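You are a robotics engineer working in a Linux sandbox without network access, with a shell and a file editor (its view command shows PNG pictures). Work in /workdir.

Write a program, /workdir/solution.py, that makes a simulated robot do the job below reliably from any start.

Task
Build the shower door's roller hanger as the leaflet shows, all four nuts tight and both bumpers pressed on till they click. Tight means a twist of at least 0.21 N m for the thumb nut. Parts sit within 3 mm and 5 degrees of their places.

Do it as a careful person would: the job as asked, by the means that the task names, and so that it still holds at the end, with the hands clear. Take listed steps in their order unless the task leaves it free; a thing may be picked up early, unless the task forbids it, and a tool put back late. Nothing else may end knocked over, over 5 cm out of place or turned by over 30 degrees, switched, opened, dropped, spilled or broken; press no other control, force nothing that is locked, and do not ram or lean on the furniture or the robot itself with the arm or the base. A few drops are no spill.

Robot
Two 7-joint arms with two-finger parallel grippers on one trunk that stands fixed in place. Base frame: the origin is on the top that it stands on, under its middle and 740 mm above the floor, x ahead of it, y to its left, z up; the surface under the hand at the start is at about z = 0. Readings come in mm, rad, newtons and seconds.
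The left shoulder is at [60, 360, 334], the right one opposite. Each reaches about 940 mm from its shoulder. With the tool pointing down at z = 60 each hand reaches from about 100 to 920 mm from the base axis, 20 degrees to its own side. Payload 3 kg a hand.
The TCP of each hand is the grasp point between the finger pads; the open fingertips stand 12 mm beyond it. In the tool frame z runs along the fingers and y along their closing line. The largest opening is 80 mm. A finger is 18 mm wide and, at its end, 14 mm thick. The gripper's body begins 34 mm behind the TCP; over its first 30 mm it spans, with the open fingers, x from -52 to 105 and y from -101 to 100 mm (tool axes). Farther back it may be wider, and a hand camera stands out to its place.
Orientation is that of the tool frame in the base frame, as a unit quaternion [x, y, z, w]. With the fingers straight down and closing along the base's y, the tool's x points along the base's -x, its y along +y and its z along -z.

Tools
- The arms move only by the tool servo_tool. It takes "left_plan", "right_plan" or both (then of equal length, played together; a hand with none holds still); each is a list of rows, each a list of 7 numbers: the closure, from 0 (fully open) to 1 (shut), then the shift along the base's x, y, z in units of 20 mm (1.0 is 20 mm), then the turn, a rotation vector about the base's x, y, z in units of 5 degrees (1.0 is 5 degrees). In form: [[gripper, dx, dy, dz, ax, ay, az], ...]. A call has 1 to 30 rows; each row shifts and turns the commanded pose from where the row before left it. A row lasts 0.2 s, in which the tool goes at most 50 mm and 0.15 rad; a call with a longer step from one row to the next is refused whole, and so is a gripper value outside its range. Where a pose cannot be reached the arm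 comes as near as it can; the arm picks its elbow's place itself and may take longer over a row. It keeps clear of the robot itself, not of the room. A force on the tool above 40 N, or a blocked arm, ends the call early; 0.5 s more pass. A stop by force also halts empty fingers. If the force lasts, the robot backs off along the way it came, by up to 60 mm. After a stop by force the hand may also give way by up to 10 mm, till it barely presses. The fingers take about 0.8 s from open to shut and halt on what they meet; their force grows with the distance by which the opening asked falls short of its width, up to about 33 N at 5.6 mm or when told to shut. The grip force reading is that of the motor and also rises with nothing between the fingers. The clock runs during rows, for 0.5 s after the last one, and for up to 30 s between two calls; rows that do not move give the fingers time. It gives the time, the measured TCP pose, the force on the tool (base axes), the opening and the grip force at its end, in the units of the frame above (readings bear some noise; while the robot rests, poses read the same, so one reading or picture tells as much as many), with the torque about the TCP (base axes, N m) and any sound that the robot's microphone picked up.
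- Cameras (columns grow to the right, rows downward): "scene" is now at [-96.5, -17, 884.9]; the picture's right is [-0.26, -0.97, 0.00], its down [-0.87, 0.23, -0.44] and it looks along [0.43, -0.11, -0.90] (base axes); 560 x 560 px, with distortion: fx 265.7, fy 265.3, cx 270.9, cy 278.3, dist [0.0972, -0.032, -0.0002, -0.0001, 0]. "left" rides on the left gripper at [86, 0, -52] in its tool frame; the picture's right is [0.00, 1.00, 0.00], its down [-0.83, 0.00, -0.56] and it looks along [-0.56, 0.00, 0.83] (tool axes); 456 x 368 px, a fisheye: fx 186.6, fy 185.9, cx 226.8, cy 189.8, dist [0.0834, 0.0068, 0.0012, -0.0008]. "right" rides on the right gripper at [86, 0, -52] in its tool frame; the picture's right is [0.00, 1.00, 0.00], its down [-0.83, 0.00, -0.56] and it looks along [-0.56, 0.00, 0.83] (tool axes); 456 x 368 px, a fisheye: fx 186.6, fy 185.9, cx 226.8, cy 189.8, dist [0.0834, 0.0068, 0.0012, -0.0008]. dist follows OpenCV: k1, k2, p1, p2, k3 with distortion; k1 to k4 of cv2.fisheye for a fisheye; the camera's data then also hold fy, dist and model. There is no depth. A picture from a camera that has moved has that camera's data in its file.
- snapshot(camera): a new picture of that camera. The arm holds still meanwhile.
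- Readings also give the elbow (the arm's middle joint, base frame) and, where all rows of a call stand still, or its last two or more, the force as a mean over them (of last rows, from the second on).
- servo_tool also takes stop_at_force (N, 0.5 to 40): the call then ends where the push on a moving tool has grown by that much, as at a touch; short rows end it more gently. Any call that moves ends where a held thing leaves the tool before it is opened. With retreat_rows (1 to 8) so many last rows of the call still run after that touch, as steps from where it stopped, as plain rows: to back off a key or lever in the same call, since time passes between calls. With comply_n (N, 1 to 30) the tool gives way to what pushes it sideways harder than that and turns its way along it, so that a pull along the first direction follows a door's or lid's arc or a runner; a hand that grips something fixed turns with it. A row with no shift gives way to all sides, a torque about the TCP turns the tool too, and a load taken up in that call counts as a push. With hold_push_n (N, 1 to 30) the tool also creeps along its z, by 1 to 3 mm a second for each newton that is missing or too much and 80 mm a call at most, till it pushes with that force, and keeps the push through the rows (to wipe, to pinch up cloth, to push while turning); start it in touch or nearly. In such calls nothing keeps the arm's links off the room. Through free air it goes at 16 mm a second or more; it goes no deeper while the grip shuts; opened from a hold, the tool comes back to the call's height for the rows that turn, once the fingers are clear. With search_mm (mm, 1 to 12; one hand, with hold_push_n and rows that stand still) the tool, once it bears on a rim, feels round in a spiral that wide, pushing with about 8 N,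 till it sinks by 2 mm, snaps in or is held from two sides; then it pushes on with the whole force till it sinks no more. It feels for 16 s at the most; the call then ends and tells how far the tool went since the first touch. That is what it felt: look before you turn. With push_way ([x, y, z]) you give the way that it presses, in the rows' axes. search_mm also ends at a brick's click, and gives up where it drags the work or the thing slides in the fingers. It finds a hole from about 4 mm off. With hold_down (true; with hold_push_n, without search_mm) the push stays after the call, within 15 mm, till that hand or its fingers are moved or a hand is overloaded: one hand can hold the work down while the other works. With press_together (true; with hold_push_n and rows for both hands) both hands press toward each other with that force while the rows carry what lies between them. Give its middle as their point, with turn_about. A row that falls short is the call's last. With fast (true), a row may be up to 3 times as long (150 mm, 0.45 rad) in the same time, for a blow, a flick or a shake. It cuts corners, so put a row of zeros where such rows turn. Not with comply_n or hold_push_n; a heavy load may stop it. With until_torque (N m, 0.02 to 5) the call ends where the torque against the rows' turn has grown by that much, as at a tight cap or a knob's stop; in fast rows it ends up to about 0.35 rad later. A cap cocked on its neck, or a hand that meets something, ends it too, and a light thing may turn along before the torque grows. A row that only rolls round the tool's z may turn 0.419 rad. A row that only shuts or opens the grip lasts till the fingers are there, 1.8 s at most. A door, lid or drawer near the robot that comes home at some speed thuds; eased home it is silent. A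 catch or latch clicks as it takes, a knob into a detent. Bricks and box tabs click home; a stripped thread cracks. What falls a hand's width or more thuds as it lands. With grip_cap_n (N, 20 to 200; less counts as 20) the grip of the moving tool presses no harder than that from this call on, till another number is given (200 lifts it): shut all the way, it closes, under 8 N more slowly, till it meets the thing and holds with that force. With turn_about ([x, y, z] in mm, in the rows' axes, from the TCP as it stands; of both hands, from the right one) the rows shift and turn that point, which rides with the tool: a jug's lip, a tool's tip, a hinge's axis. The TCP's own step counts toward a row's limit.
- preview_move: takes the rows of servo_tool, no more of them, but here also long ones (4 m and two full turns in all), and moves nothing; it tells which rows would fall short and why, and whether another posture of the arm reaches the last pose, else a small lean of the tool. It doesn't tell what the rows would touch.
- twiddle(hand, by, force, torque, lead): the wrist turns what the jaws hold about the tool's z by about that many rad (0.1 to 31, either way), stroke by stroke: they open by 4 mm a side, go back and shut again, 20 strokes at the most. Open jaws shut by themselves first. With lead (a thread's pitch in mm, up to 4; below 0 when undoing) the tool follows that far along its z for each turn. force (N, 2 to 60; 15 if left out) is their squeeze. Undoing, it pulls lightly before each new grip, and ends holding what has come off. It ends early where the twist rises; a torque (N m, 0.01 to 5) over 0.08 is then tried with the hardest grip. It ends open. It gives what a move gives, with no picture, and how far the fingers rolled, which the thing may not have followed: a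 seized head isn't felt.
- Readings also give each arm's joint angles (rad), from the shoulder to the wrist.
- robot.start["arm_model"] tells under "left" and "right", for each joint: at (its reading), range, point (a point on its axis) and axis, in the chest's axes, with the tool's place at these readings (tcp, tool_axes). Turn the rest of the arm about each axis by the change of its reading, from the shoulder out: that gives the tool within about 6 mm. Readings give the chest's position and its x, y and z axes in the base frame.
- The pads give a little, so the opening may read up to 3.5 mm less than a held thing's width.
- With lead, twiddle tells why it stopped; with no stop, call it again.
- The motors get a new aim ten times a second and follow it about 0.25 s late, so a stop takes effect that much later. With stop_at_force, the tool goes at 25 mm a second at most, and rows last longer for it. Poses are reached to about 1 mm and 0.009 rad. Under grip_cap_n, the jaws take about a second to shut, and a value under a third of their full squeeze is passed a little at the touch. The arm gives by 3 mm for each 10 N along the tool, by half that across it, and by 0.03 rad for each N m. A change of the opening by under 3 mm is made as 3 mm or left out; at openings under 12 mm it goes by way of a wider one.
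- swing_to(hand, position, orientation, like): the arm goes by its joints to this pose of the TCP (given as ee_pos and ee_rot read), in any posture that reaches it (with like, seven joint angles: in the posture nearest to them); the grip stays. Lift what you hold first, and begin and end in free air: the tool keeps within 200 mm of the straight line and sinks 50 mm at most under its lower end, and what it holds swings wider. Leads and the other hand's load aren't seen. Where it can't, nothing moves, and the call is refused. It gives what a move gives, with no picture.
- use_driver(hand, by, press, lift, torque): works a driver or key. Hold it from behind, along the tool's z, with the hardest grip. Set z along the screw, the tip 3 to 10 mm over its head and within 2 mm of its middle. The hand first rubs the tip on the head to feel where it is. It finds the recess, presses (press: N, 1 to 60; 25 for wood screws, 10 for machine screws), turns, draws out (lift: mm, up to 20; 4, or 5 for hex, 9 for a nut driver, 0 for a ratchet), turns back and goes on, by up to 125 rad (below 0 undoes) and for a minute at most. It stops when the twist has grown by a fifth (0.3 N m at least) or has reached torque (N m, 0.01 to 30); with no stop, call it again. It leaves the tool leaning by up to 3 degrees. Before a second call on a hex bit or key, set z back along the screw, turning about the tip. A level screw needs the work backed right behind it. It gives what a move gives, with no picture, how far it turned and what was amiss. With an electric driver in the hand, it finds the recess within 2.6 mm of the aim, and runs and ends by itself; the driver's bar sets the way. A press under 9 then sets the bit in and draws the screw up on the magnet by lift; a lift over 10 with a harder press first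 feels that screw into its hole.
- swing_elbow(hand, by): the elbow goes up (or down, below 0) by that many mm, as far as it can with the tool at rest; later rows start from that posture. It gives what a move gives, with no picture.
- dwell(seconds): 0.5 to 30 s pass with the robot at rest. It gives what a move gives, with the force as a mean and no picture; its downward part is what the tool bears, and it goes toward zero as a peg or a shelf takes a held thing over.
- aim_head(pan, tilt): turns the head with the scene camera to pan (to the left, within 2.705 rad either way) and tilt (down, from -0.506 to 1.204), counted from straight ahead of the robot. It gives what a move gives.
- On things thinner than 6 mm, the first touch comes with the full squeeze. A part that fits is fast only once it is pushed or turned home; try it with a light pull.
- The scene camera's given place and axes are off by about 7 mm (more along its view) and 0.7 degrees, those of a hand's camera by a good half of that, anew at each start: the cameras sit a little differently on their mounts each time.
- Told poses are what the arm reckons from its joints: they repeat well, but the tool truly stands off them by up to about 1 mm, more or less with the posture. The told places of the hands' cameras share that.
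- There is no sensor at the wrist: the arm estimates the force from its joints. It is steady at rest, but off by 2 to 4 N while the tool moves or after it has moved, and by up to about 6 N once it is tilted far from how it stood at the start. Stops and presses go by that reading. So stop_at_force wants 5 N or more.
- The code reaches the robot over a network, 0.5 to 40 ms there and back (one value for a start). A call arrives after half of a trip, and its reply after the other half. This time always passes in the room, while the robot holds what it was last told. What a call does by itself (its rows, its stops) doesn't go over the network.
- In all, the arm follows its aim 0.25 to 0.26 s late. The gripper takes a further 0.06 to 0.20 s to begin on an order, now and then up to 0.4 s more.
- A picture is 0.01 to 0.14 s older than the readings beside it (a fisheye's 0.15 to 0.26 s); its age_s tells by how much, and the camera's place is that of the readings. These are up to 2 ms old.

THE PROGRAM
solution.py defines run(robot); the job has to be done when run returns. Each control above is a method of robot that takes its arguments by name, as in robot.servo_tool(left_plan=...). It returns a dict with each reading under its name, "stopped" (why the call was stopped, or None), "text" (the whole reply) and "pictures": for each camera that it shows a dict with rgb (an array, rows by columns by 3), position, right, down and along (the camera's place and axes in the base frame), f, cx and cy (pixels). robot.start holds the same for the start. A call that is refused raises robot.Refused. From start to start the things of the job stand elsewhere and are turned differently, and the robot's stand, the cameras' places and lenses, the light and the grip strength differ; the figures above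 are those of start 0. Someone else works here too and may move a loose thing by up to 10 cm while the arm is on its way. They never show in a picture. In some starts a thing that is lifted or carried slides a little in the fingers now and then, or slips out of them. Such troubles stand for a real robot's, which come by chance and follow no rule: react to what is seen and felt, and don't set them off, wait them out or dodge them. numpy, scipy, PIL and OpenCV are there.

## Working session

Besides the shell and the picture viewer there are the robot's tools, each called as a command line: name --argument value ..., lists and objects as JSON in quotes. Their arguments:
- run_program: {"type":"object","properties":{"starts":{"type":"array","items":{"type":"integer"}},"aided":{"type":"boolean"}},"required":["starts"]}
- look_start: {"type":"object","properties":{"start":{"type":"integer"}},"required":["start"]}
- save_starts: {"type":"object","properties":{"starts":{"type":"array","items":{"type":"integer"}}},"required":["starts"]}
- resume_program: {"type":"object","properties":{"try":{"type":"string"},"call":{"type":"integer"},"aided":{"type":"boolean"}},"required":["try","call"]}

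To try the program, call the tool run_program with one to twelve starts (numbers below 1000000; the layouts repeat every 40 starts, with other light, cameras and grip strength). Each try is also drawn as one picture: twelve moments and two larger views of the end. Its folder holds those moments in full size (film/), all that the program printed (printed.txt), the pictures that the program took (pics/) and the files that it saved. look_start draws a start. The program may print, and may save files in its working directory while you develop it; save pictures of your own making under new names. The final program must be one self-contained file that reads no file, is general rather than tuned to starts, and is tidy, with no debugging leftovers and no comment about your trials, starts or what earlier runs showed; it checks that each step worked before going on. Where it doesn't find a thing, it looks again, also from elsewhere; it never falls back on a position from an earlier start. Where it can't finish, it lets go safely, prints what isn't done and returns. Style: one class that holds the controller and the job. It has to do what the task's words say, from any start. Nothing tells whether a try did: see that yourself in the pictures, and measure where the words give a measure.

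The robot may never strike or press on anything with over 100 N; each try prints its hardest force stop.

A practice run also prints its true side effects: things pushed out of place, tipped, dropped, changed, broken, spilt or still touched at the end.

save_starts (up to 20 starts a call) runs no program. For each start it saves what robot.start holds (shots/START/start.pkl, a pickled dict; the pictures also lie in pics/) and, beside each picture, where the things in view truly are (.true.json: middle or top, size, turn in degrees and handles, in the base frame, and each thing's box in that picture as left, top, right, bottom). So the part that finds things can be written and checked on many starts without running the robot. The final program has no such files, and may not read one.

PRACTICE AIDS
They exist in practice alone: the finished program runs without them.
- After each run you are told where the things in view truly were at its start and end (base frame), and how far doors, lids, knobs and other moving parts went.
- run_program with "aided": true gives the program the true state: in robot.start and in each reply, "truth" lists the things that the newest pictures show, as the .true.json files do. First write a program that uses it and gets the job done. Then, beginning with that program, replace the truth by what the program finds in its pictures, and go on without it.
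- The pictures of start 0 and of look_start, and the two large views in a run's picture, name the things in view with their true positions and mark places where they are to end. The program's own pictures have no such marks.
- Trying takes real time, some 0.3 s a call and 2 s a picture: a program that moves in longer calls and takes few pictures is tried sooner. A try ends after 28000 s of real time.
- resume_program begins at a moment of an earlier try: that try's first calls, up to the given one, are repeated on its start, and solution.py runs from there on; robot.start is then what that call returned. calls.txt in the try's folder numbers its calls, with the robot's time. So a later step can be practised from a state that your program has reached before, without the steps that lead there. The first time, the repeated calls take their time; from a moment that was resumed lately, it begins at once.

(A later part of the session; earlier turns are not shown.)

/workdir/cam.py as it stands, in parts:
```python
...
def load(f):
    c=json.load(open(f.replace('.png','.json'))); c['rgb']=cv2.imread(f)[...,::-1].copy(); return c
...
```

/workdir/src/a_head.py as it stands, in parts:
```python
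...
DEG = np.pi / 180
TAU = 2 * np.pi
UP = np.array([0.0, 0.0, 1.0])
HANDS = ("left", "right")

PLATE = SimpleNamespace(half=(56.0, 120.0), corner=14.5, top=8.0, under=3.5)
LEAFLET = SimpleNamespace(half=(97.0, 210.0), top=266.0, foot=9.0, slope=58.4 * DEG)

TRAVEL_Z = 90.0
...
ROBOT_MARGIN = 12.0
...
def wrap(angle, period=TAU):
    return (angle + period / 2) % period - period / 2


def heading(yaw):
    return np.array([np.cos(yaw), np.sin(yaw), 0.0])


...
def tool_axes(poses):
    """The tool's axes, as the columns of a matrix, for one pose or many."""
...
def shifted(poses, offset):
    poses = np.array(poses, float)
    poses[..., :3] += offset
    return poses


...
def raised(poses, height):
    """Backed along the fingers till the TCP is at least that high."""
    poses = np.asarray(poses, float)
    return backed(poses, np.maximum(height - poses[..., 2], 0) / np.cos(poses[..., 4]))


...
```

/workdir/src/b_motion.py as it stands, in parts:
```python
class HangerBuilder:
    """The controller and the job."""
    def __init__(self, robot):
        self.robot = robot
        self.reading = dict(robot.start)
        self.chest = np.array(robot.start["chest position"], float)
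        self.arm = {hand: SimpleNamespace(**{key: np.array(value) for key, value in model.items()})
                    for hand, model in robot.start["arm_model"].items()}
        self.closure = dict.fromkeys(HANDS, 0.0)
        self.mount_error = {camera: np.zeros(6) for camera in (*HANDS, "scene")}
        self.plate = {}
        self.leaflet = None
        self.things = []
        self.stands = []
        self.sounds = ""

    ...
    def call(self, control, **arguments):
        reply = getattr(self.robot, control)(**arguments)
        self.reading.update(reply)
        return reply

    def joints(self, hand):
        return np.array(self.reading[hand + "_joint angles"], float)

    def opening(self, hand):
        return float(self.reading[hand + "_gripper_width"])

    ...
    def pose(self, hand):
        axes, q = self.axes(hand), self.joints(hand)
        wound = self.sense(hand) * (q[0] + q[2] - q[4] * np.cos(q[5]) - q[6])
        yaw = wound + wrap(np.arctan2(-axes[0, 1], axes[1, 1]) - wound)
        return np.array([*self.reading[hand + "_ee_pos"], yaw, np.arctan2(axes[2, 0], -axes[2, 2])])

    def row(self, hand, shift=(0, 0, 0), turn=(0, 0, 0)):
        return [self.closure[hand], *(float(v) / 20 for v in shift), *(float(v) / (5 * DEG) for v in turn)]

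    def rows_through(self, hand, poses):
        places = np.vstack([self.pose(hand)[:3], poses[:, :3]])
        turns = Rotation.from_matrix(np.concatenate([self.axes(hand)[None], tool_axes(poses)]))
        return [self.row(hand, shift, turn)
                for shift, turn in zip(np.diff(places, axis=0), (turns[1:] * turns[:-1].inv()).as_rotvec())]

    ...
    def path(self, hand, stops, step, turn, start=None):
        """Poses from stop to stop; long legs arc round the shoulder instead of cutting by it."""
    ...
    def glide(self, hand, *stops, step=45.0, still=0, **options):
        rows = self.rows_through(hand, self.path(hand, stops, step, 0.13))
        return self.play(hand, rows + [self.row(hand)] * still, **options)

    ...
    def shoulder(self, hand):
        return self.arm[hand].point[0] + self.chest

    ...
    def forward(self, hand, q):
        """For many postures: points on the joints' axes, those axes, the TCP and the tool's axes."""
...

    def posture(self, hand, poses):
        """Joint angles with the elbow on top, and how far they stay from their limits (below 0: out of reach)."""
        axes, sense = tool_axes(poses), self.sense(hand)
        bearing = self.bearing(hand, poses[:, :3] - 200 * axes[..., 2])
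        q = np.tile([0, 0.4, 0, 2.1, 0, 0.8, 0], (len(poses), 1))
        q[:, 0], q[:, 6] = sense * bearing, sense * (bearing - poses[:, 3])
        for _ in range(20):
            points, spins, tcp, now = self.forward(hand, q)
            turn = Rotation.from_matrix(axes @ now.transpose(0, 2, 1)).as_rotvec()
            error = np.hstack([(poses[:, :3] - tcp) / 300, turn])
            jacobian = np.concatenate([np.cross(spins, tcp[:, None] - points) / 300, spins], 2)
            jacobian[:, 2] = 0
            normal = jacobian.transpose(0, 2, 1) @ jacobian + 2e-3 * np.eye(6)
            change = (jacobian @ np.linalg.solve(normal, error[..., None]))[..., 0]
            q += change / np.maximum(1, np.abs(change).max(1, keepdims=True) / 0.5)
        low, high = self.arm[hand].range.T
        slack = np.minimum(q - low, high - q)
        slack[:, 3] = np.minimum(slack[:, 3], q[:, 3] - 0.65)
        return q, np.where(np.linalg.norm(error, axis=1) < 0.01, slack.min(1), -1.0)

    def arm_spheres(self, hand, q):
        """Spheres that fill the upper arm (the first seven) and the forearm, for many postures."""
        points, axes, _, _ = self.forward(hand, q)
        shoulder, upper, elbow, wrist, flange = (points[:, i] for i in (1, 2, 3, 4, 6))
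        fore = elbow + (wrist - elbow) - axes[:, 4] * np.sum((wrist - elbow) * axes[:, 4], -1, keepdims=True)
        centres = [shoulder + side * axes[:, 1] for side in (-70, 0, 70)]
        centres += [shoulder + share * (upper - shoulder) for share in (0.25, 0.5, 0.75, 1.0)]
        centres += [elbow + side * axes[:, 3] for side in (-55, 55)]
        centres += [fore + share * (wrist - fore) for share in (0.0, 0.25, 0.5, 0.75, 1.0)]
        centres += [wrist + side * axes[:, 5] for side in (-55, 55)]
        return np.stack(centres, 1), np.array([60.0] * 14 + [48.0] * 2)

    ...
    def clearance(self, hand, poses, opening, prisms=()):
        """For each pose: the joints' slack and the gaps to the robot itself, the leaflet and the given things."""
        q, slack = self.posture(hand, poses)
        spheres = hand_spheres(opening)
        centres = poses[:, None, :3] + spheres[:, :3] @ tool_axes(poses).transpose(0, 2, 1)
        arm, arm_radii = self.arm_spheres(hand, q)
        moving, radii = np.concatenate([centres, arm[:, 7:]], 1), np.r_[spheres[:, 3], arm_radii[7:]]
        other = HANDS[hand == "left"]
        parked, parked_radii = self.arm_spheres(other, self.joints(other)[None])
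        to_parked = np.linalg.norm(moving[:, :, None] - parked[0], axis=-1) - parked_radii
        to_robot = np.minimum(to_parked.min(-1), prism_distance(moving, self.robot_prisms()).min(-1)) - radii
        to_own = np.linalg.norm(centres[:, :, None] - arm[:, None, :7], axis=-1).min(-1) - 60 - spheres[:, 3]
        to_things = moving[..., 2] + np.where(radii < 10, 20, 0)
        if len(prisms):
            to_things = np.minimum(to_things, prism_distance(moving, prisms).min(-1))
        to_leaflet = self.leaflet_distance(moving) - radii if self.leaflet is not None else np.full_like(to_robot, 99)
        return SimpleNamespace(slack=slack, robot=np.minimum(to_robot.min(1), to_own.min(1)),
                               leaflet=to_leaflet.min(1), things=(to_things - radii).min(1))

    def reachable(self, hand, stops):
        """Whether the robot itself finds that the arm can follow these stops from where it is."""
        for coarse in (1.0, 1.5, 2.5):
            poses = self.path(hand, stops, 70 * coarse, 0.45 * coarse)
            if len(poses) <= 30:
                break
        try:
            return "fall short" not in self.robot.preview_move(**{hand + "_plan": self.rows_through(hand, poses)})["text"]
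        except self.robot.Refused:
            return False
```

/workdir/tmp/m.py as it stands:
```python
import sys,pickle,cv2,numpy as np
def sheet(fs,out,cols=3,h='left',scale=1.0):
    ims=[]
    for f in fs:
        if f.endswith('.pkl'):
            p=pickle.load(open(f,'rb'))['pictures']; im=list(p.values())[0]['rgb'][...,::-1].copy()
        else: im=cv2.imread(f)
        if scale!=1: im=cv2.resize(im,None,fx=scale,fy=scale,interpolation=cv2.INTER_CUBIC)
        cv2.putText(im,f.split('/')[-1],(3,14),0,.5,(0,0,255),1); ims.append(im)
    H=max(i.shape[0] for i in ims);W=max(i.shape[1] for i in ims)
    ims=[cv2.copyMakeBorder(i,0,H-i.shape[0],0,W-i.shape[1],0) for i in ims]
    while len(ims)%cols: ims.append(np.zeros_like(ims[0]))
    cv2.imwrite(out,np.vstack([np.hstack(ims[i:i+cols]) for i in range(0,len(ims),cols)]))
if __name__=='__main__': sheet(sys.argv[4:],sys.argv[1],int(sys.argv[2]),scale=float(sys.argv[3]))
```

```bash
cd /workdir; python3 - <<'E'
import re
s=open('src/b_motion.py').read()
old=s[s.index("    def posture("):s.index("    def arm_spheres(")]
new='''    def posture(self, hand, poses):
        """Joint angles with the elbow on top, and how far they stay from their limits (below 0: out of reach)."""
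        axes, sense = tool_axes(poses), self.sense(hand)
        bearing = self.bearing(hand, poses[:, :3] - 200 * axes[..., 2])
        q = np.tile([0, 0.4, 0, 2.1, 0, 0.5, 0], (len(poses), 1))
        q[:, 0], q[:, 6] = sense * bearing, sense * (bearing - poses[:, 3])
        for pull in [0.2] * 8 + [0.0] * 6:
            points, spins, tcp, now = self.forward(hand, q)
            turn = Rotation.from_matrix(axes @ now.transpose(0, 2, 1)).as_rotvec()
            error = np.hstack([(poses[:, :3] - tcp) / 300, turn])
            jacobian = np.concatenate([np.cross(spins, tcp[:, None] - points) / 300, spins], 2)
            untwist = -pull * q * [0, 0, 1, 0, 1, 0, 0]
            left = error - np.einsum("njk,nj->nk", jacobian, untwist)
            normal = jacobian.transpose(0, 2, 1) @ jacobian + 2e-3 * np.eye(6)
            change = untwist + (jacobian @ np.linalg.solve(normal, left[..., None]))[..., 0]
            q += change / np.maximum(1, np.abs(change).max(1, keepdims=True) / 0.5)
        low, high = self.arm[hand].range.T
        slack = np.minimum(q - low, high - q)
        slack[:, 3] = np.minimum(slack[:, 3], q[:, 3] - 0.65)
        return q, np.where(np.linalg.norm(error, axis=1) < 0.01, slack.min(1), -1.0)

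'''
open('src/b_motion.py','w').write(s.replace(old,new))
E
cat src/a_head.py src/b_motion.py > tmp/mod.py
cat > tmp/t1.py <<'E'
import sys,pickle,time; sys.path.insert(0,'tmp')
from mod import *
np.set_printoptions(suppress=True,linewidth=170,precision=2)
class R: start=pickle.load(open('shots/0/start.pkl','rb'))
b=HangerBuilder(R); b.leaflet=(490,0,0)
q,_=b.posture('right',np.array([[60,-840,300,-np.pi/2,0]])); print(q); b.reading['right_joint angles']=q[0]
def cam_pose(place,yaw,lean):
    p=np.array([*place,yaw,lean]); return shifted(p,-tool_axes(p)@[86,0,-52])
for place in [(330,130,260),(360,400,260),(150,-130,260),(170,-130,260),(230,580,260),(520,250,260),(-20,170,260),(520,520,260)]:
    P=np.array([cam_pose(place,y*DEG,20*DEG) for y in range(-240,151,30)])
    c=b.clearance('left',P,80); q,_=b.posture('left',P)
    print(place); print(' slack',c.slack); print(' robot',c.robot.round()); print(' leaf',c.leaflet.round()); print(' q3',q[:,2],'q5',q[:,4])
E
python3 tmp/t1.py
```

```text
[[-1.57 -0.16  0.    2.34  0.    0.96  0.  ]]
(330, 130, 260)
 slack [-0.22 -0.22 -0.06  0.15  0.35  0.52  0.62  0.63  0.55  0.41  0.21 -0.   -0.34 -1.46]
 robot [  3.  -7.  39. 102. 144. 185. 192. 200. 201. 171. 121.  58.   3.  -7.]
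 leaf [205. 239. 254. 239. 205. 161. 133. 131. 132. 131. 133. 161. 205. 239.]
 q3 [-0.1   0.06  0.08 -0.   -0.05 -0.07 -0.03  0.02  0.07  0.06  0.03 -0.05 -0.1   0.06] q5 [ 0.34 -0.18 -0.59 -0.59 -0.44 -0.26 -0.1   0.05  0.21  0.39  0.55  0.62  0.34 -0.18]
(360, 400, 260)
 slack [-1.43 -0.75 -0.4  -0.34 -0.14  0.08  0.27  0.4   0.46  0.44  0.34  0.18 -0.02 -0.25]
 robot [ 51. -10. -40. -27.  18.  82. 137. 170. 183. 179. 159. 112.  51. -10.]
 leaf [230. 229. 229. 213. 179. 136. 121. 123. 132. 138. 194. 230. 230. 229.]
 q3 [-0.04 -0.06  0.01  0.03  0.06  0.   -0.03 -0.03 -0.01  0.02  0.03  0.02 -0.04 -0.06] q5 [ 0.53  0.45  0.14 -0.31 -0.52 -0.5  -0.36 -0.2  -0.04  0.12  0.28  0.43  0.53  0.45]
(150, -130, 260)
 slack [ 0.28  0.43  0.64  0.87  1.07  1.17  1.15  1.01  0.8   0.57  0.37 -0.52 -1.98 -2.65]
 robot [ 16. -10. -40. -22. -15.  -1.  40.  68. 118. 113.  55.  13.  16. -10.]
 leaf [358. 392. 408. 392. 358. 315. 286. 285. 285. 285. 286. 315. 358. 392.]
 q3 [-0.01 -0.12 -0.17 -0.15 -0.09 -0.02  0.04  0.11  0.16  0.17  0.1  -0.04 -0.01 -0.12] q5 [-0.61 -0.68 -0.51 -0.33 -0.18 -0.04  0.08  0.22  0.38  0.57  0.71  0.39 -0.61 -0.68]
(170, -130, 260)
 slack [ 0.28  0.43  0.64  0.87  1.07  1.19  1.17  1.04  0.83  0.6   0.4  -0.42 -1.9  -2.61]
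 robot [ 36.   2. -29.  -9.  -9.   5.  51.  77. 129. 130.  75.  22.  36.   2.]
 leaf [341. 375. 391. 375. 341. 297. 269. 268. 268. 268. 269. 297. 341. 375.]
 q3 [-0.01 -0.12 -0.18 -0.16 -0.09 -0.03  0.04  0.1   0.16  0.17  0.11 -0.02 -0.01 -0.12] q5 [-0.57 -0.69 -0.52 -0.34 -0.19 -0.05  0.07  0.21  0.36  0.55  0.7   0.47 -0.57 -0.69]
(230, 580, 260)
 slack [-2.02 -1.66 -1.11 -0.44 -0.56 -0.32 -0.09  0.11  0.27  0.37  0.38  0.33  0.2   0.01]
 robot [116.  62.   0. -49. -87. -20.  31.  92. 138. 163. 167. 154. 116.  62.]
 leaf [432. 432. 421. 366. 323. 307. 298. 305. 308. 351. 401. 432. 432. 432.]
 q3 [ 0.02 -0.02 -0.06  0.02 -0.08  0.04  0.04 -0.01 -0.02 -0.01  0.01  0.02  0.02 -0.02] q5 [ 0.35  0.47  0.47  0.3  -0.16 -0.39 -0.49 -0.42 -0.27 -0.11  0.04  0.19  0.35  0.47]
(520, 250, 260)
 slack [-1.06 -0.28  0.17  0.32  0.52  0.74  0.93  1.05  1.06  0.95  0.76  0.54  0.34 -0.28]
 robot [158. 117. 113. 154. 194. 198. 194. 193. 192. 194. 197. 198. 158. 117.]
 leaf [ 93.  93.  93.  77.  43.  -1. -17.  -9.  -4. -13.  43.  91.  93.  93.]
 q3 [ 0.08 -0.08  0.09 -0.07 -0.14 -0.15 -0.1  -0.03  0.03  0.09  0.15  0.15  0.08 -0.08] q5 [ 0.72  0.53 -0.45 -0.72 -0.58 -0.38 -0.21 -0.07  0.06  0.2   0.36  0.55  0.72  0.53]
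(-20, 170, 260)
 slack [-0.4  -0.17  0.    0.12  0.17  0.15  0.06 -0.08 -0.28 -1.   -1.   -1.   -2.74 -3.27]
 robot [ -41.   13.   59.   18.    5.  -45.    5.   18.   -7.  -81.  -71. -106.  -41.   13.]
 leaf [278. 465. 540. 537. 503. 459. 431. 429. 430. 429. 431. 264. 278. 465.]
 q3 [ 0.03  0.03  0.   -0.   -0.    0.    0.   -0.02 -0.04  0.25  0.68 -0.88  0.03  0.03] q5 [-0.33 -0.36 -0.29 -0.17 -0.03  0.1   0.24  0.34  0.35  0.54  0.96 -0.84 -0.33 -0.36]
(520, 520, 260)
 slack [-1.49 -1.09 -0.39  0.2   0.35  0.54  0.77  0.97  1.11  1.12  1.02  0.83  0.6   0.4 ]
 robot [201. 169. 134. 123. 160. 199. 197. 193. 192. 192. 193. 196. 201. 169.]
 leaf [290. 266. 213. 173. 166. 157. 145. 173. 208. 256. 290. 290. 290. 266.]
 q3 [ 0.16  0.1  -0.02  0.07 -0.08 -0.15 -0.16 -0.1  -0.04  0.02  0.09  0.15  0.16  0.1 ] q5 [ 0.52  0.7   0.61 -0.39 -0.72 -0.58 -0.38 -0.22 -0.08  0.05  0.18  0.34  0.52  0.7 ]
```

```bash
cd /workdir; python3 - <<'E'
s=open('src/b_motion.py').read()
s=s.replace('''        other = HANDS[hand == "left"]
        parked, parked_radii = self.arm_spheres(other, self.joints(other)[None])
''','''        parked, parked_radii = self.arm_spheres(OTHER[hand], self.park_joints[OTHER[hand]])
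''')
s=s.replace('''        self.closure = dict.fromkeys(HANDS, 0.0)
''','''        self.park_joints = {hand: self.posture(hand, self.park_pose(hand)[None])[0] for hand in HANDS}
        self.closure = dict.fromkeys(HANDS, 0.0)
''')
s=s[:s.index("    def reachable(")]
open('src/b_motion.py','w').write(s.rstrip()+"\n")
s=open('src/a_head.py').read()
s=s.replace('''HANDS = ("left", "right")
''','''HANDS = ("left", "right")
OTHER = {"left": "right", "right": "left"}
CAMERA_AT = np.array([86.0, 0.0, -52.0])
''')
open('src/a_head.py','w').write(s)
E
cat > src/c_plan.py <<'E'

    # ------------------------------------------------------------------ choosing poses and ways

    def park_pose(self, hand):
        x, y, _ = self.shoulder(hand)
        return np.array([x, y + np.sign(y) * 480, 300, np.sign(y) * TAU / 4, 0])

    def parked(self, hand):
        return np.linalg.norm(self.pose(hand)[:3] - self.park_pose(hand)[:3]) < 30

    def easy_yaw(self, hand, places):
        """The yaw at which the wrist is in the middle of its range."""
        return self.bearing(hand, places) - self.sense(hand) * self.arm[hand].range[6].mean()

    def poses_at(self, hand, places, yaws, leans):
        """All these yaws with all these leans, the wrist wound as little as can be."""
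        yaws, leans = (grid.ravel() for grid in np.meshgrid(yaws, leans))
        easy = self.easy_yaw(hand, places)
        return np.c_[np.tile(places, (len(yaws), 1)), easy + wrap(yaws - easy), leans]

    def obstacles(self, without=()):
        prisms = [thing.prism for thing in self.things + self.stands if not any(thing is other for other in without)]
        return np.array(prisms).reshape(-1, 7)

    def costs(self, hand, moves, opening, prisms):
        """How awkward each move (a list of poses) is; infinite where it would touch something or is out of reach."""
        gaps = self.clearance(hand, moves.reshape(-1, 5), opening, prisms)
        slack, robot, leaflet, things = (gap.reshape(len(moves), -1).min(1)
                                         for gap in (gaps.slack, gaps.robot, gaps.leaflet, gaps.things))
        cost = (np.maximum(0.4 - slack, 0) * 8 + np.maximum(70 - robot, 0) / 12
                + np.maximum(40 - leaflet, 0) / 15 + np.maximum(12 - things, 0) / 4
                + 0.2 * np.abs(moves[:, 0, 3] - self.easy_yaw(hand, moves[:, 0])) + 0.6 * self.parked(hand))
        return np.where((slack > 0.04) & (robot > ROBOT_MARGIN) & (leaflet > 10) & (things > 1.5), cost, np.inf)

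    def options(self, hand, moves, opening, prisms, extra=0.0):
        costs = self.costs(hand, moves, opening, prisms) + extra
        return [SimpleNamespace(hand=hand, stops=stops, opening=opening, cost=cost)
                for stops, cost in zip(moves, costs) if np.isfinite(cost)]

    def routes(self, hand, goal, opening):
        """Ways from the present pose to the goal that keep clear of things, the shortest first."""
        start = self.pose(hand)
        ways = [[raised(start, height), raised(goal, height), goal] for height in (TRAVEL_Z, 170, 280)]
        bearings = self.bearing(hand, [start, goal])
        for height in (130, 280):
            for radius in (430, 310, 540):
                ring = [np.array([*(self.shoulder(hand) + radius * heading(bearing))[:2], height, end[3], share * end[4]])
                        for bearing, end, share in zip(bearings, (start, goal), (0.5, 0.5))]
                ways.append([raised(start, height), *ring, raised(goal, height), goal])
            for y in (0, 150, -150):
                hub = np.array([260, y, height, goal[3], goal[4]])
                ways.append([raised(start, height), hub, raised(goal, height), goal])
        prisms = self.obstacles()
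        for stops in ways:
            gaps = self.clearance(hand, np.vstack([start, self.path(hand, stops, 40, 0.25)]), opening, prisms)
            limits = ((gaps.slack, 0.05, 0.03), (gaps.robot, ROBOT_MARGIN, 3), (gaps.leaflet, 20, 3), (gaps.things, 8, 3))
            if all(gap.min() >= min(limit, gap[0] - allowance, gap[-1] - allowance) for gap, limit, allowance in limits):
                yield stops

    def objection(self, hand, stops):
        """What the robot itself has against following these stops from where it is, or None."""
        for coarse in (1.0, 1.4, 2.0, 3.0):
            poses = self.path(hand, stops, 60 * coarse, 0.4 * coarse)
            if len(poses) <= 30:
                break
        try:
            text = self.robot.preview_move(**{hand + "_plan": self.rows_through(hand, poses)})["text"]
        except self.robot.Refused as refusal:
            return str(refusal)
        return text if "fall short" in text else None

    def arrived(self, hand, goal):
        error = self.pose(hand) - goal
        return np.linalg.norm(error[:3]) < 6 and np.abs(wrap(error[3:])).max() < 0.06

    def travel(self, hand, stops, opening):
        """Goes to the first of the stops, if the arm can get there and on through the others."""
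        if not self.parked(OTHER[hand]):
            self.park(OTHER[hand])
        for _, route in zip(range(4), self.routes(hand, stops[0], opening)):
            objection = self.objection(hand, [*route, *stops[1:]])
            if objection is None:
                self.glide(hand, *route)
                if self.arrived(hand, stops[0]):
                    return True
                return False
            if "no clear posture" in objection:
                break
        return False

    def approach(self, options, before=lambda option: None):
        """Goes to the start of the best option that the arm can follow, and returns that option."""
        options = sorted(options, key=lambda option: option.cost)
        for hand in dict.fromkeys(option.hand for option in options):
            for option in [option for option in options if option.hand == hand][:20]:
                before(option)
                if self.travel(hand, option.stops, option.opening):
                    return option
        return None

    def park(self, hand):
        goal = self.park_pose(hand)
        for route in self.routes(hand, goal, self.opening(hand)):
            if self.objection(hand, route) is None:
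                self.glide(hand, *route)
                break
        if not self.parked(hand) or np.abs(self.joints(hand) - self.park_joints[hand]).max() > 0.5:
            self.glide(hand, shifted(self.pose(hand), UP * max(0, 300 - self.pose(hand)[2])))
            self.call("swing_to", hand=hand, position=goal[:3].tolist(), like=self.park_joints[hand][0].tolist(),
                      orientation=Rotation.from_matrix(tool_axes(goal)).as_quat().tolist())

    def spread_arms(self):
        """Both arms up and out to their sides, so that the head's camera sees the table."""
        plans = {}
        for hand in HANDS:
            high = self.pose(hand)
            high[2] = 350
            over = self.park_pose(hand)
            over[2] = 350
            plans[hand] = self.rows_through(hand, self.path(hand, [high, over, self.park_pose(hand)], 45, 0.13))
        count = max(map(len, plans.values()))
        for first in range(0, count, 30):
            self.call("servo_tool", **{hand + "_plan": (rows + [self.row(hand)] * count)[first:min(count, first + 30)]
                                       for hand, rows in plans.items()})
E
cat > tmp/collect.py <<'E'

import pickle,time
def project0(c, P):
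    d=P-np.asarray(c['position']); x=d@np.asarray(c['right']); y=d@np.asarray(c['down']); z=d@np.asarray(c['along']); k=c['dist']
    a=x/z;b=y/z; r2=a*a+b*b; s=1+r2*(k[0]+r2*(k[1]+r2*k[4]))
    return np.stack([c['cx']+c['f']*a*s,c['cy']+c['fy']*b*s],-1)
def run(robot):
    b=HangerBuilder(robot); b.spread_arms(); print([b.pose(h).round(2) for h in HANDS],b.reading['t'])
    b.call('aim_head',pan=0,tilt=1.15)
    def shot(c,name):
        if c!='scene': b.call('dwell',seconds=.5)
        r=robot.snapshot(camera=c); p=r['pictures'][c]
        pickle.dump(dict(pictures={c:p},truth=r.get('truth'),reading={k:v for k,v in b.reading.items() if k.startswith(c) or k=='t'}),open(name+'.pkl','wb')); return p
    c=shot('scene','scene')
    X,Y=np.meshgrid(np.arange(150,450,2.),np.arange(-300,350,2.),indexing='ij'); m=project0(c,np.stack([X,Y,0*X+8],-1)).astype(np.float32)
    g=cv2.remap(c['rgb'].astype(np.float32).mean(2),m[...,0],m[...,1],1); g=cv2.boxFilter(g,-1,(120,56)); i=np.unravel_index(g.argmin(),g.shape); plate=np.array([X[i],Y[i]]); print('plate',plate)
    b.leaflet=(490,0,0); none=np.zeros((0,7))
    for hand in HANDS:
        side=1 if hand=='left' else -1
        def look(place,name):
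            P=b.poses_at(hand,place,np.arange(24)*15*DEG,[20*DEG]); P=shifted(P,-tool_axes(P)@CAMERA_AT)
            o=b.approach(b.options(hand,P[:,None],80,none,0.3*np.abs(P[:,3]-b.pose(hand)[3])))
            print(hand,name,None if o is None else (o.stops[0]/[1,1,1,DEG,DEG]).round(),b.reading['t'],b.joints(hand).round(1))
            if o: shot(hand,hand+'_'+name)
        look((230,side*590,260),'s0'); look((360,side*400,260),'s1'); look((340,side*130,260),'s2'); look((170,-side*130,260),'s3')
        e=b.easy_yaw(hand,plate)
        for k,(dy,back) in enumerate([(-side*-1.3,0),(0,-40),(-side*1.3,0)]):
            P=np.array([*plate,110,e+dy+side*.5,0]); P=shifted(P,heading(P[3])*(20-back))
            ok=b.travel(hand,[P],80); print(hand,'cal',k,ok,(P/[1,1,1,DEG,DEG]).round(),b.reading['t'],b.joints(hand).round(1))
            if ok: shot(hand,f'{hand}_c{k}')
E
cat src/a_head.py src/b_motion.py src/c_plan.py tmp/collect.py > solution.py; python3 -c "import solution"
```

```text
(no output)
```

run_program --starts '[3,5,9,18]' --aided true

```text
start 3: the program ran to its end; ended at 70 s after 65 calls; force stops 0; side effects: none; picture: runs/012_start3/film.png
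truly, at the start (base frame, mm): gasket strip middle [344.0, -148.0, 14.0], turned -118.0 degrees; clamp bar middle [406.0, -181.0, 15.0], turned -118.0 degrees; axle bush middle [383.0, 274.0, 10.0], turned 143.0 degrees; door roller middle [75.0, 85.0, 8.0], turned 134.0 degrees; thick washer middle [264.0, 388.0, 21.0], turned -58.0 degrees; pane sleeve middle [413.0, 498.0, 5.0], turned -76.0 degrees; axle bush middle [170.0, 136.0, 10.0], turned -73.0 degrees; door roller middle [317.0, 573.0, 8.0], turned 54.0 degrees; thick washer middle [295.0, 337.0, 21.0], turned -58.0 degrees; pane sleeve middle [202.0, 248.0, 5.0], turned 145.0 degrees; thumb nut middle [254.0, -90.0, 6.0], turned -7.0 degrees; thumb nut middle [156.0, 29.0, 6.0], turned -71.0 degrees; end bumper middle [449.0, -77.0, 9.0], turned -94.0 degrees; thumb nut middle [261.0, -242.0, 6.0], turned 71.0 degrees; thumb nut middle [396.0, 50.0, 6.0], turned -119.0 degrees; end bumper middle [120.0, -68.0, 9.0], turned -96.0 degrees
truly, at the end (base frame, mm): gasket strip middle [344.0, -148.0, 14.0], turned -118.0 degrees; clamp bar middle [406.0, -181.0, 15.0], turned -118.0 degrees; axle bush middle [383.0, 274.0, 10.0], turned 143.0 degrees; door roller middle [75.0, 85.0, 8.0], turned 134.0 degrees; thick washer middle [264.0, 388.0, 21.0], turned -58.0 degrees; pane sleeve middle [413.0, 498.0, 5.0], turned -76.0 degrees; axle bush middle [170.0, 136.0, 10.0], turned -73.0 degrees; door roller middle [317.0, 573.0, 8.0], turned 54.0 degrees; thick washer middle [295.0, 337.0, 21.0], turned -58.0 degrees; pane sleeve middle [202.0, 248.0, 5.0], turned 145.0 degrees; thumb nut middle [254.0, -90.0, 6.0], turned -7.0 degrees; thumb nut middle [156.0, 29.0, 6.0], turned -71.0 degrees; end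 bumper middle [449.0, -77.0, 9.0], turned -94.0 degrees; thumb nut middle [261.0, -242.0, 6.0], turned 71.0 degrees; thumb nut middle [396.0, 50.0, 6.0], turned -119.0 degrees; end bumper middle [120.0, -68.0, 9.0], turned -96.0 degrees
[array([ 59.7 , 839.8 , 299.9 ,   1.57,   0.  ]), array([  59.9 , -839.6 ,  299.7 ,   -1.57,    0.  ])] 7.7
plate [274. 118.]
left s0 [262. 645. 182.  60.  20.] 11.4 [-0.5 -0.2 -0.5  2.6 -0.1  1.   0.1]
left s1 [405. 445. 182.  45.  20.] 14.6 [-0.1 -0.2 -0.2  2.6  0.2  1.   0.4]
left s2 [395. 162. 182.  30.  20.] 17.9 [ 0.2 -0.1  0.2  2.6  0.4  0.9  0.7]
left s3 [225. -98. 182.  30.  20.] 21.5 [0.6 0.1 0.6 2.4 0.5 0.7 1.3]
left cal 0 True [294. 121. 110.  10.   0.] 24.6 [ 0.4 -0.1  0.4  2.9  0.2  0.3  0.9]
left cal 1 True [299.  64. 110. -65.   0.] 28.6 [ 0.5  0.   0.4  2.8 -0.   0.3 -0.2]
left cal 2 True [ 259.  105.  110. -139.    0.] 32.7 [ 0.6 -0.1  0.3  3.   0.1  0.3 -1.6]
right s0 [ 262. -645.  182.  -60.   20.] 47.9 [-0.5 -0.2 -0.5  2.6 -0.1  1.   0.1]
right s1 [ 405. -445.  182.  -45.   20.] 51.0 [-0.1 -0.2 -0.2  2.6  0.2  1.   0.4]
right s2 [ 395. -162.  182.  -30.   20.] 54.4 [ 0.2 -0.1  0.2  2.6  0.4  0.9  0.7]
right s3 [225.  98. 182. -30.  20.] 57.9 [0.6 0.1 0.6 2.4 0.5 0.7 1.3]
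right cal 0 True [294. 121. 110.   8.   0.] 61.0 [ 0.7  0.4  0.4  2.3 -0.3  0.5  1.2]
right cal 1 True [282. 177. 110.  82.   0.] 65.2 [ 0.6  0.5  0.6  2.1 -0.5  0.7  0.1]
right cal 2 True [256. 126. 110. 157.   0.] 69.3 [ 0.3  0.5  0.9  2.3 -0.6  0.6 -1.1]

start 5: the program ran to its end; ended at 67 s after 63 calls; force stops 0; side effects: none; picture: runs/012_start5/film.png
truly, at the start (base frame, mm): gasket strip middle [361.0, -254.0, 14.0], turned -70.0 degrees; clamp bar middle [427.0, -230.0, 15.0], turned -70.0 degrees; axle bush middle [184.0, -172.0, 10.0], turned 124.0 degrees; door roller middle [490.0, -44.0, 8.0], turned -15.0 degrees; thick washer middle [421.0, 256.0, 21.0], turned -74.0 degrees; pane sleeve middle [197.0, 99.0, 5.0], turned -56.0 degrees; axle bush middle [463.0, 142.0, 10.0], turned 91.0 degrees; door roller middle [365.0, 399.0, 8.0], turned 23.0 degrees; thick washer middle [437.0, 198.0, 21.0], turned -74.0 degrees; pane sleeve middle [453.0, 50.0, 5.0], turned -143.0 degrees; thumb nut middle [157.0, -286.0, 6.0], turned -55.0 degrees; thumb nut middle [200.0, -7.0, 6.0], turned -80.0 degrees; end bumper middle [503.0, -108.0, 9.0], turned -130.0 degrees; thumb nut middle [264.0, -341.0, 6.0], turned -47.0 degrees; thumb nut middle [145.0, -221.0, 6.0], turned -85.0 degrees; end bumper middle [372.0, -356.0, 9.0], turned 124.0 degrees
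truly, at the end (base frame, mm): gasket strip middle [361.0, -254.0, 14.0], turned -70.0 degrees; clamp bar middle [427.0, -230.0, 15.0], turned -70.0 degrees; axle bush middle [184.0, -172.0, 10.0], turned 124.0 degrees; door roller middle [490.0, -44.0, 8.0], turned -15.0 degrees; thick washer middle [421.0, 256.0, 21.0], turned -74.0 degrees; pane sleeve middle [197.0, 99.0, 5.0], turned -56.0 degrees; axle bush middle [463.0, 142.0, 10.0], turned 91.0 degrees; door roller middle [365.0, 399.0, 8.0], turned 23.0 degrees; thick washer middle [437.0, 198.0, 21.0], turned -74.0 degrees; pane sleeve middle [453.0, 50.0, 5.0], turned -143.0 degrees; thumb nut middle [157.0, -286.0, 6.0], turned -55.0 degrees; thumb nut middle [200.0, -7.0, 6.0], turned -80.0 degrees; end bumper middle [503.0, -108.0, 9.0], turned -130.0 degrees; thumb nut middle [264.0, -341.0, 6.0], turned -47.0 degrees; thumb nut middle [145.0, -221.0, 6.0], turned -85.0 degrees; end bumper middle [372.0, -356.0, 9.0], turned 124.0 degrees
[array([ 59.7 , 839.8 , 300.8 ,   1.57,   0.  ]), array([  59.6 , -840.  ,  300.5 ,   -1.57,    0.  ])] 7.3
plate [314.   6.]
left s0 [262. 645. 182.  60.  20.] 11.0 [-0.4 -0.2 -0.6  2.6 -0.1  1.   0.2]
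left s1 [405. 445. 182.  45.  20.] 14.2 [-0.  -0.2 -0.3  2.6  0.1  1.   0.4]
left s2 [395. 162. 182.  30.  20.] 17.7 [ 0.3 -0.1  0.1  2.6  0.4  0.9  0.7]
left s3 [225. -98. 182.  30.  20.] 21.3 [0.7 0.1 0.5 2.4 0.5 0.7 1.3]
left cal 0 True [334.   7. 110.   4.   0.] 24.3 [ 0.6  0.2  0.3  2.6 -0.1  0.4  1.1]
left cal 1 True [334. -51. 110. -71.   0.] 28.4 [ 0.5  0.3  0.4  2.4 -0.2  0.5 -0.1]
left cal 2 True [ 298.   -5.  110. -145.    0.] 32.4 [ 0.3  0.2  0.7  2.6 -0.3  0.4 -1.3]
right s0 [ 262. -645.  182.  -60.   20.] 44.4 [-0.5 -0.2 -0.4  2.6 -0.   1.   0.1]
right s1 [ 405. -445.  182.  -45.   20.] 47.7 [-0.2 -0.1 -0.1  2.6  0.2  1.   0.4]
right s2 [ 395. -162.  182.  -30.   20.] 51.1 [ 0.2 -0.1  0.3  2.6  0.4  0.9  0.7]
right s3 [225.  98. 182. -30.  20.] 54.8 [0.5 0.1 0.6 2.4 0.5 0.7 1.3]
right cal 0 True [334.   5. 110.  -3.   0.] 57.8 [ 0.5  0.2  0.4  2.5 -0.2  0.4  1.1]
right cal 1 True [333.  63. 110.  72.   0.] 61.8 [ 0.4  0.3  0.6  2.4 -0.4  0.5  0. ]
right cal 2 True [297.  17. 110. 146.   0.] 65.8 [ 0.   0.2  0.9  2.6 -0.5  0.5 -1.2]

start 9: the program ran to its end; ended at 66 s after 64 calls; force stops 0; side effects: none; picture: runs/012_start9/film.png
truly, at the start (base frame, mm): gasket strip middle [391.0, -254.0, 14.0], turned -76.0 degrees; clamp bar middle [459.0, -238.0, 15.0], turned -76.0 degrees; axle bush middle [280.0, 355.0, 10.0], turned -45.0 degrees; door roller middle [450.0, 19.0, 8.0], turned 151.0 degrees; thick washer middle [445.0, 309.0, 21.0], turned -101.0 degrees; axle bush middle [417.0, 176.0, 10.0], turned 58.0 degrees; door roller middle [260.0, 232.0, 8.0], turned 62.0 degrees; thick washer middle [433.0, 250.0, 21.0], turned -101.0 degrees; pane sleeve middle [458.0, 170.0, 5.0], turned 5.0 degrees; thumb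 nut middle [450.0, -105.0, 6.0], turned 39.0 degrees; thumb nut middle [313.0, -272.0, 6.0], turned 103.0 degrees; end bumper middle [149.0, -142.0, 9.0], turned -51.0 degrees; thumb nut middle [187.0, 130.0, 6.0], turned -33.0 degrees; thumb nut middle [558.0, -230.0, 6.0], turned 84.0 degrees; end bumper middle [521.0, -146.0, 9.0], turned -10.0 degrees; leaflet middle [664.0, 62.0, 133.0], turned -92.0 degrees
truly, at the end (base frame, mm): gasket strip middle [391.0, -254.0, 14.0], turned -76.0 degrees; clamp bar middle [459.0, -238.0, 15.0], turned -76.0 degrees; axle bush middle [280.0, 355.0, 10.0], turned -45.0 degrees; door roller middle [450.0, 19.0, 8.0], turned 151.0 degrees; thick washer middle [445.0, 309.0, 21.0], turned -101.0 degrees; pane sleeve middle [178.0, 175.0, 5.0], turned -97.0 degrees; axle bush middle [417.0, 176.0, 10.0], turned 58.0 degrees; door roller middle [260.0, 232.0, 8.0], turned 62.0 degrees; thick washer middle [433.0, 250.0, 21.0], turned -101.0 degrees; pane sleeve middle [458.0, 170.0, 5.0], turned 5.0 degrees; thumb nut middle [450.0, -105.0, 6.0], turned 39.0 degrees; thumb nut middle [313.0, -272.0, 6.0], turned 103.0 degrees; end bumper middle [149.0, -142.0, 9.0], turned -51.0 degrees; thumb nut middle [187.0, 130.0, 6.0], turned -33.0 degrees; thumb nut middle [558.0, -230.0, 6.0], turned 84.0 degrees; end bumper middle [521.0, -146.0, 9.0], turned -10.0 degrees
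[array([ 59.7 , 840.  , 299.4 ,   1.57,   0.  ]), array([  60.  , -839.7 ,  300.5 ,   -1.57,    0.  ])] 5.8
plate [326.  66.]
left s0 [262. 645. 182.  60.  20.] 9.3 [-0.4 -0.2 -0.5  2.6 -0.1  1.   0.1]
left s1 [405. 445. 182.  45.  20.] 12.5 [-0.1 -0.1 -0.2  2.6  0.2  1.   0.4]
left s2 [395. 162. 182.  30.  20.] 15.8 [ 0.3 -0.1  0.2  2.6  0.4  0.9  0.7]
left s3 [225. -98. 182.  30.  20.] 19.4 [0.6 0.1 0.5 2.4 0.5 0.7 1.3]
left cal 0 True [346.  70. 110.  10.   0.] 22.5 [ 0.5  0.1  0.3  2.7 -0.1  0.4  1. ]
left cal 1 True [352.  12. 110. -64.   0.] 26.4 [ 0.4  0.2  0.5  2.5 -0.2  0.4 -0.1]
left cal 2 True [ 311.   53.  110. -139.    0.] 30.4 [ 0.2  0.   0.7  2.7 -0.1  0.4 -1.5]
right s0 [ 262. -645.  182.  -60.   20.] 43.7 [-0.5 -0.2 -0.5  2.6 -0.1  1.   0.1]
right s1 [ 405. -445.  182.  -45.   20.] 46.8 [-0.1 -0.2 -0.2  2.6  0.2  1.   0.4]
right s2 [ 395. -162.  182.  -30.   20.] 50.1 [ 0.2 -0.1  0.2  2.6  0.4  0.9  0.7]
right s3 [225.  98. 182. -30.  20.] 53.7 [0.6 0.1 0.6 2.4 0.5 0.7 1.3]
right cal 0 True [346.  66. 110.  -0.   0.] 56.6 [ 0.6  0.3  0.3  2.4 -0.2  0.5  1.1]
right cal 1 True [342. 124. 110.  74.   0.] 60.7 [ 0.5  0.5  0.5  2.2 -0.4  0.6  0. ]
right cal 2 True [309.  76. 110. 149.   0.] 64.8 [ 0.2  0.4  0.8  2.4 -0.6  0.6 -1.2]

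start 18: the program ran to its end; ended at 66 s after 62 calls; force stops 0; side effects: none; picture: runs/012_start18/film.png
truly, at the start (base frame, mm): gasket strip middle [336.0, -285.0, 14.0], turned -123.0 degrees; clamp bar middle [395.0, -323.0, 15.0], turned -123.0 degrees; axle bush middle [393.0, 442.0, 10.0], turned 85.0 degrees; door roller middle [176.0, 43.0, 8.0], turned 161.0 degrees; thick washer middle [418.0, 233.0, 21.0], turned -68.0 degrees; pane sleeve middle [510.0, 128.0, 5.0], turned 60.0 degrees; axle bush middle [241.0, 354.0, 10.0], turned -24.0 degrees; door roller middle [335.0, 273.0, 8.0], turned -125.0 degrees; thick washer middle [440.0, 177.0, 21.0], turned -68.0 degrees; pane sleeve middle [245.0, 209.0, 5.0], turned -100.0 degrees; thumb nut middle [515.0, -121.0, 6.0], turned -105.0 degrees; thumb nut middle [251.0, 114.0, 6.0], turned 144.0 degrees; end bumper middle [154.0, -169.0, 9.0], turned 178.0 degrees; thumb nut middle [184.0, -341.0, 6.0], turned -109.0 degrees; thumb nut middle [221.0, -110.0, 6.0], turned 84.0 degrees; end bumper middle [115.0, -109.0, 9.0], turned -103.0 degrees
truly, at the end (base frame, mm): gasket strip middle [336.0, -285.0, 14.0], turned -123.0 degrees; clamp bar middle [395.0, -323.0, 15.0], turned -123.0 degrees; axle bush middle [393.0, 442.0, 10.0], turned 85.0 degrees; door roller middle [176.0, 43.0, 8.0], turned 161.0 degrees; thick washer middle [418.0, 233.0, 21.0], turned -68.0 degrees; pane sleeve middle [510.0, 128.0, 5.0], turned 60.0 degrees; axle bush middle [241.0, 354.0, 10.0], turned -24.0 degrees; door roller middle [335.0, 273.0, 8.0], turned -125.0 degrees; thick washer middle [440.0, 177.0, 21.0], turned -68.0 degrees; pane sleeve middle [245.0, 209.0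, 5.0], turned -100.0 degrees; thumb nut middle [515.0, -121.0, 6.0], turned -105.0 degrees; thumb nut middle [251.0, 114.0, 6.0], turned 144.0 degrees; end bumper middle [154.0, -169.0, 9.0], turned 178.0 degrees; thumb nut middle [184.0, -341.0, 6.0], turned -109.0 degrees; thumb nut middle [221.0, -110.0, 6.0], turned 84.0 degrees; end bumper middle [115.0, -109.0, 9.0], turned -103.0 degrees
[array([ 59.3 , 840.5 , 299.8 ,   1.57,   0.  ]), array([  60.1 , -839.6 ,  300.3 ,   -1.57,    0.  ])] 5.4
plate [342. -48.]
left s0 [262. 645. 182.  60.  20.] 9.0 [-0.5 -0.2 -0.5  2.6 -0.1  1.   0.1]
left s1 [405. 445. 182.  45.  20.] 12.2 [-0.1 -0.1 -0.2  2.6  0.2  1.   0.4]
left s2 [395. 162. 182.  30.  20.] 15.5 [ 0.2 -0.1  0.2  2.6  0.4  0.9  0.7]
left s3 [225. -98. 182.  30.  20.] 19.0 [0.6 0.1 0.6 2.4 0.5 0.7 1.3]
left cal 0 True [362. -47. 110.   3.   0.] 22.0 [ 0.6  0.3  0.3  2.4 -0.2  0.5  1.1]
left cal 1 True [ 361. -105.  110.  -72.    0.] 26.1 [ 0.5  0.4  0.5  2.2 -0.4  0.6  0. ]
left cal 2 True [ 325.  -59.  110. -146.    0.] 30.2 [ 0.1  0.4  0.8  2.4 -0.5  0.5 -1.2]
right s0 [ 262. -645.  182.  -60.   20.] 43.8 [-0.5 -0.2 -0.5  2.6 -0.1  1.   0.1]
right s1 [ 405. -445.  182.  -45.   20.] 47.1 [-0.1 -0.2 -0.2  2.6  0.2  1.   0.4]
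right s2 [ 395. -162.  182.  -30.   20.] 50.4 [ 0.2 -0.1  0.2  2.6  0.4  0.9  0.7]
right s3 [225.  98. 182. -30.  20.] 54.1 [0.6 0.1 0.6 2.4 0.5 0.7 1.3]
right cal 0 True [362. -52. 110. -10.   0.] 57.3 [ 0.5  0.1  0.3  2.6 -0.1  0.4  1. ]
right cal 1 True [368.   6. 110.  64.   0.] 61.2 [ 0.4  0.2  0.5  2.5 -0.2  0.5 -0.1]
right cal 2 True [327. -35. 110. 139.   0.] 65.4 [ 0.1  0.1  0.7  2.7 -0.2  0.4 -1.4]
```

```bash
cd /workdir; python3 tmp/m.py tmp/a.png 4 1 runs/012_start5/{left,right}_s{0,1,2,3}.pkl runs/012_start18/left_s{2,3}.pkl runs/012_start18/left_c{0,2}.pkl runs/012_start3/{left_s2,right_s2}.pkl runs/012_start9/{left_s2,right_s2}.pkl; cat runs/012_start5/calls.txt | sed -n 28,42p
```

```text
28 29.4 s snapshot
29 29.5 s preview_move
30 32.4 s servo_tool
31 33.4 s dwell
32 33.5 s snapshot
33 33.5 s preview_move
34 40.0 s servo_tool
35 41.7 s servo_tool
36 41.8 s preview_move
37 44.4 s servo_tool
38 45.5 s dwell
39 45.5 s snapshot
40 45.5 s preview_move
41 47.7 s servo_tool
42 48.7 s dwell
```

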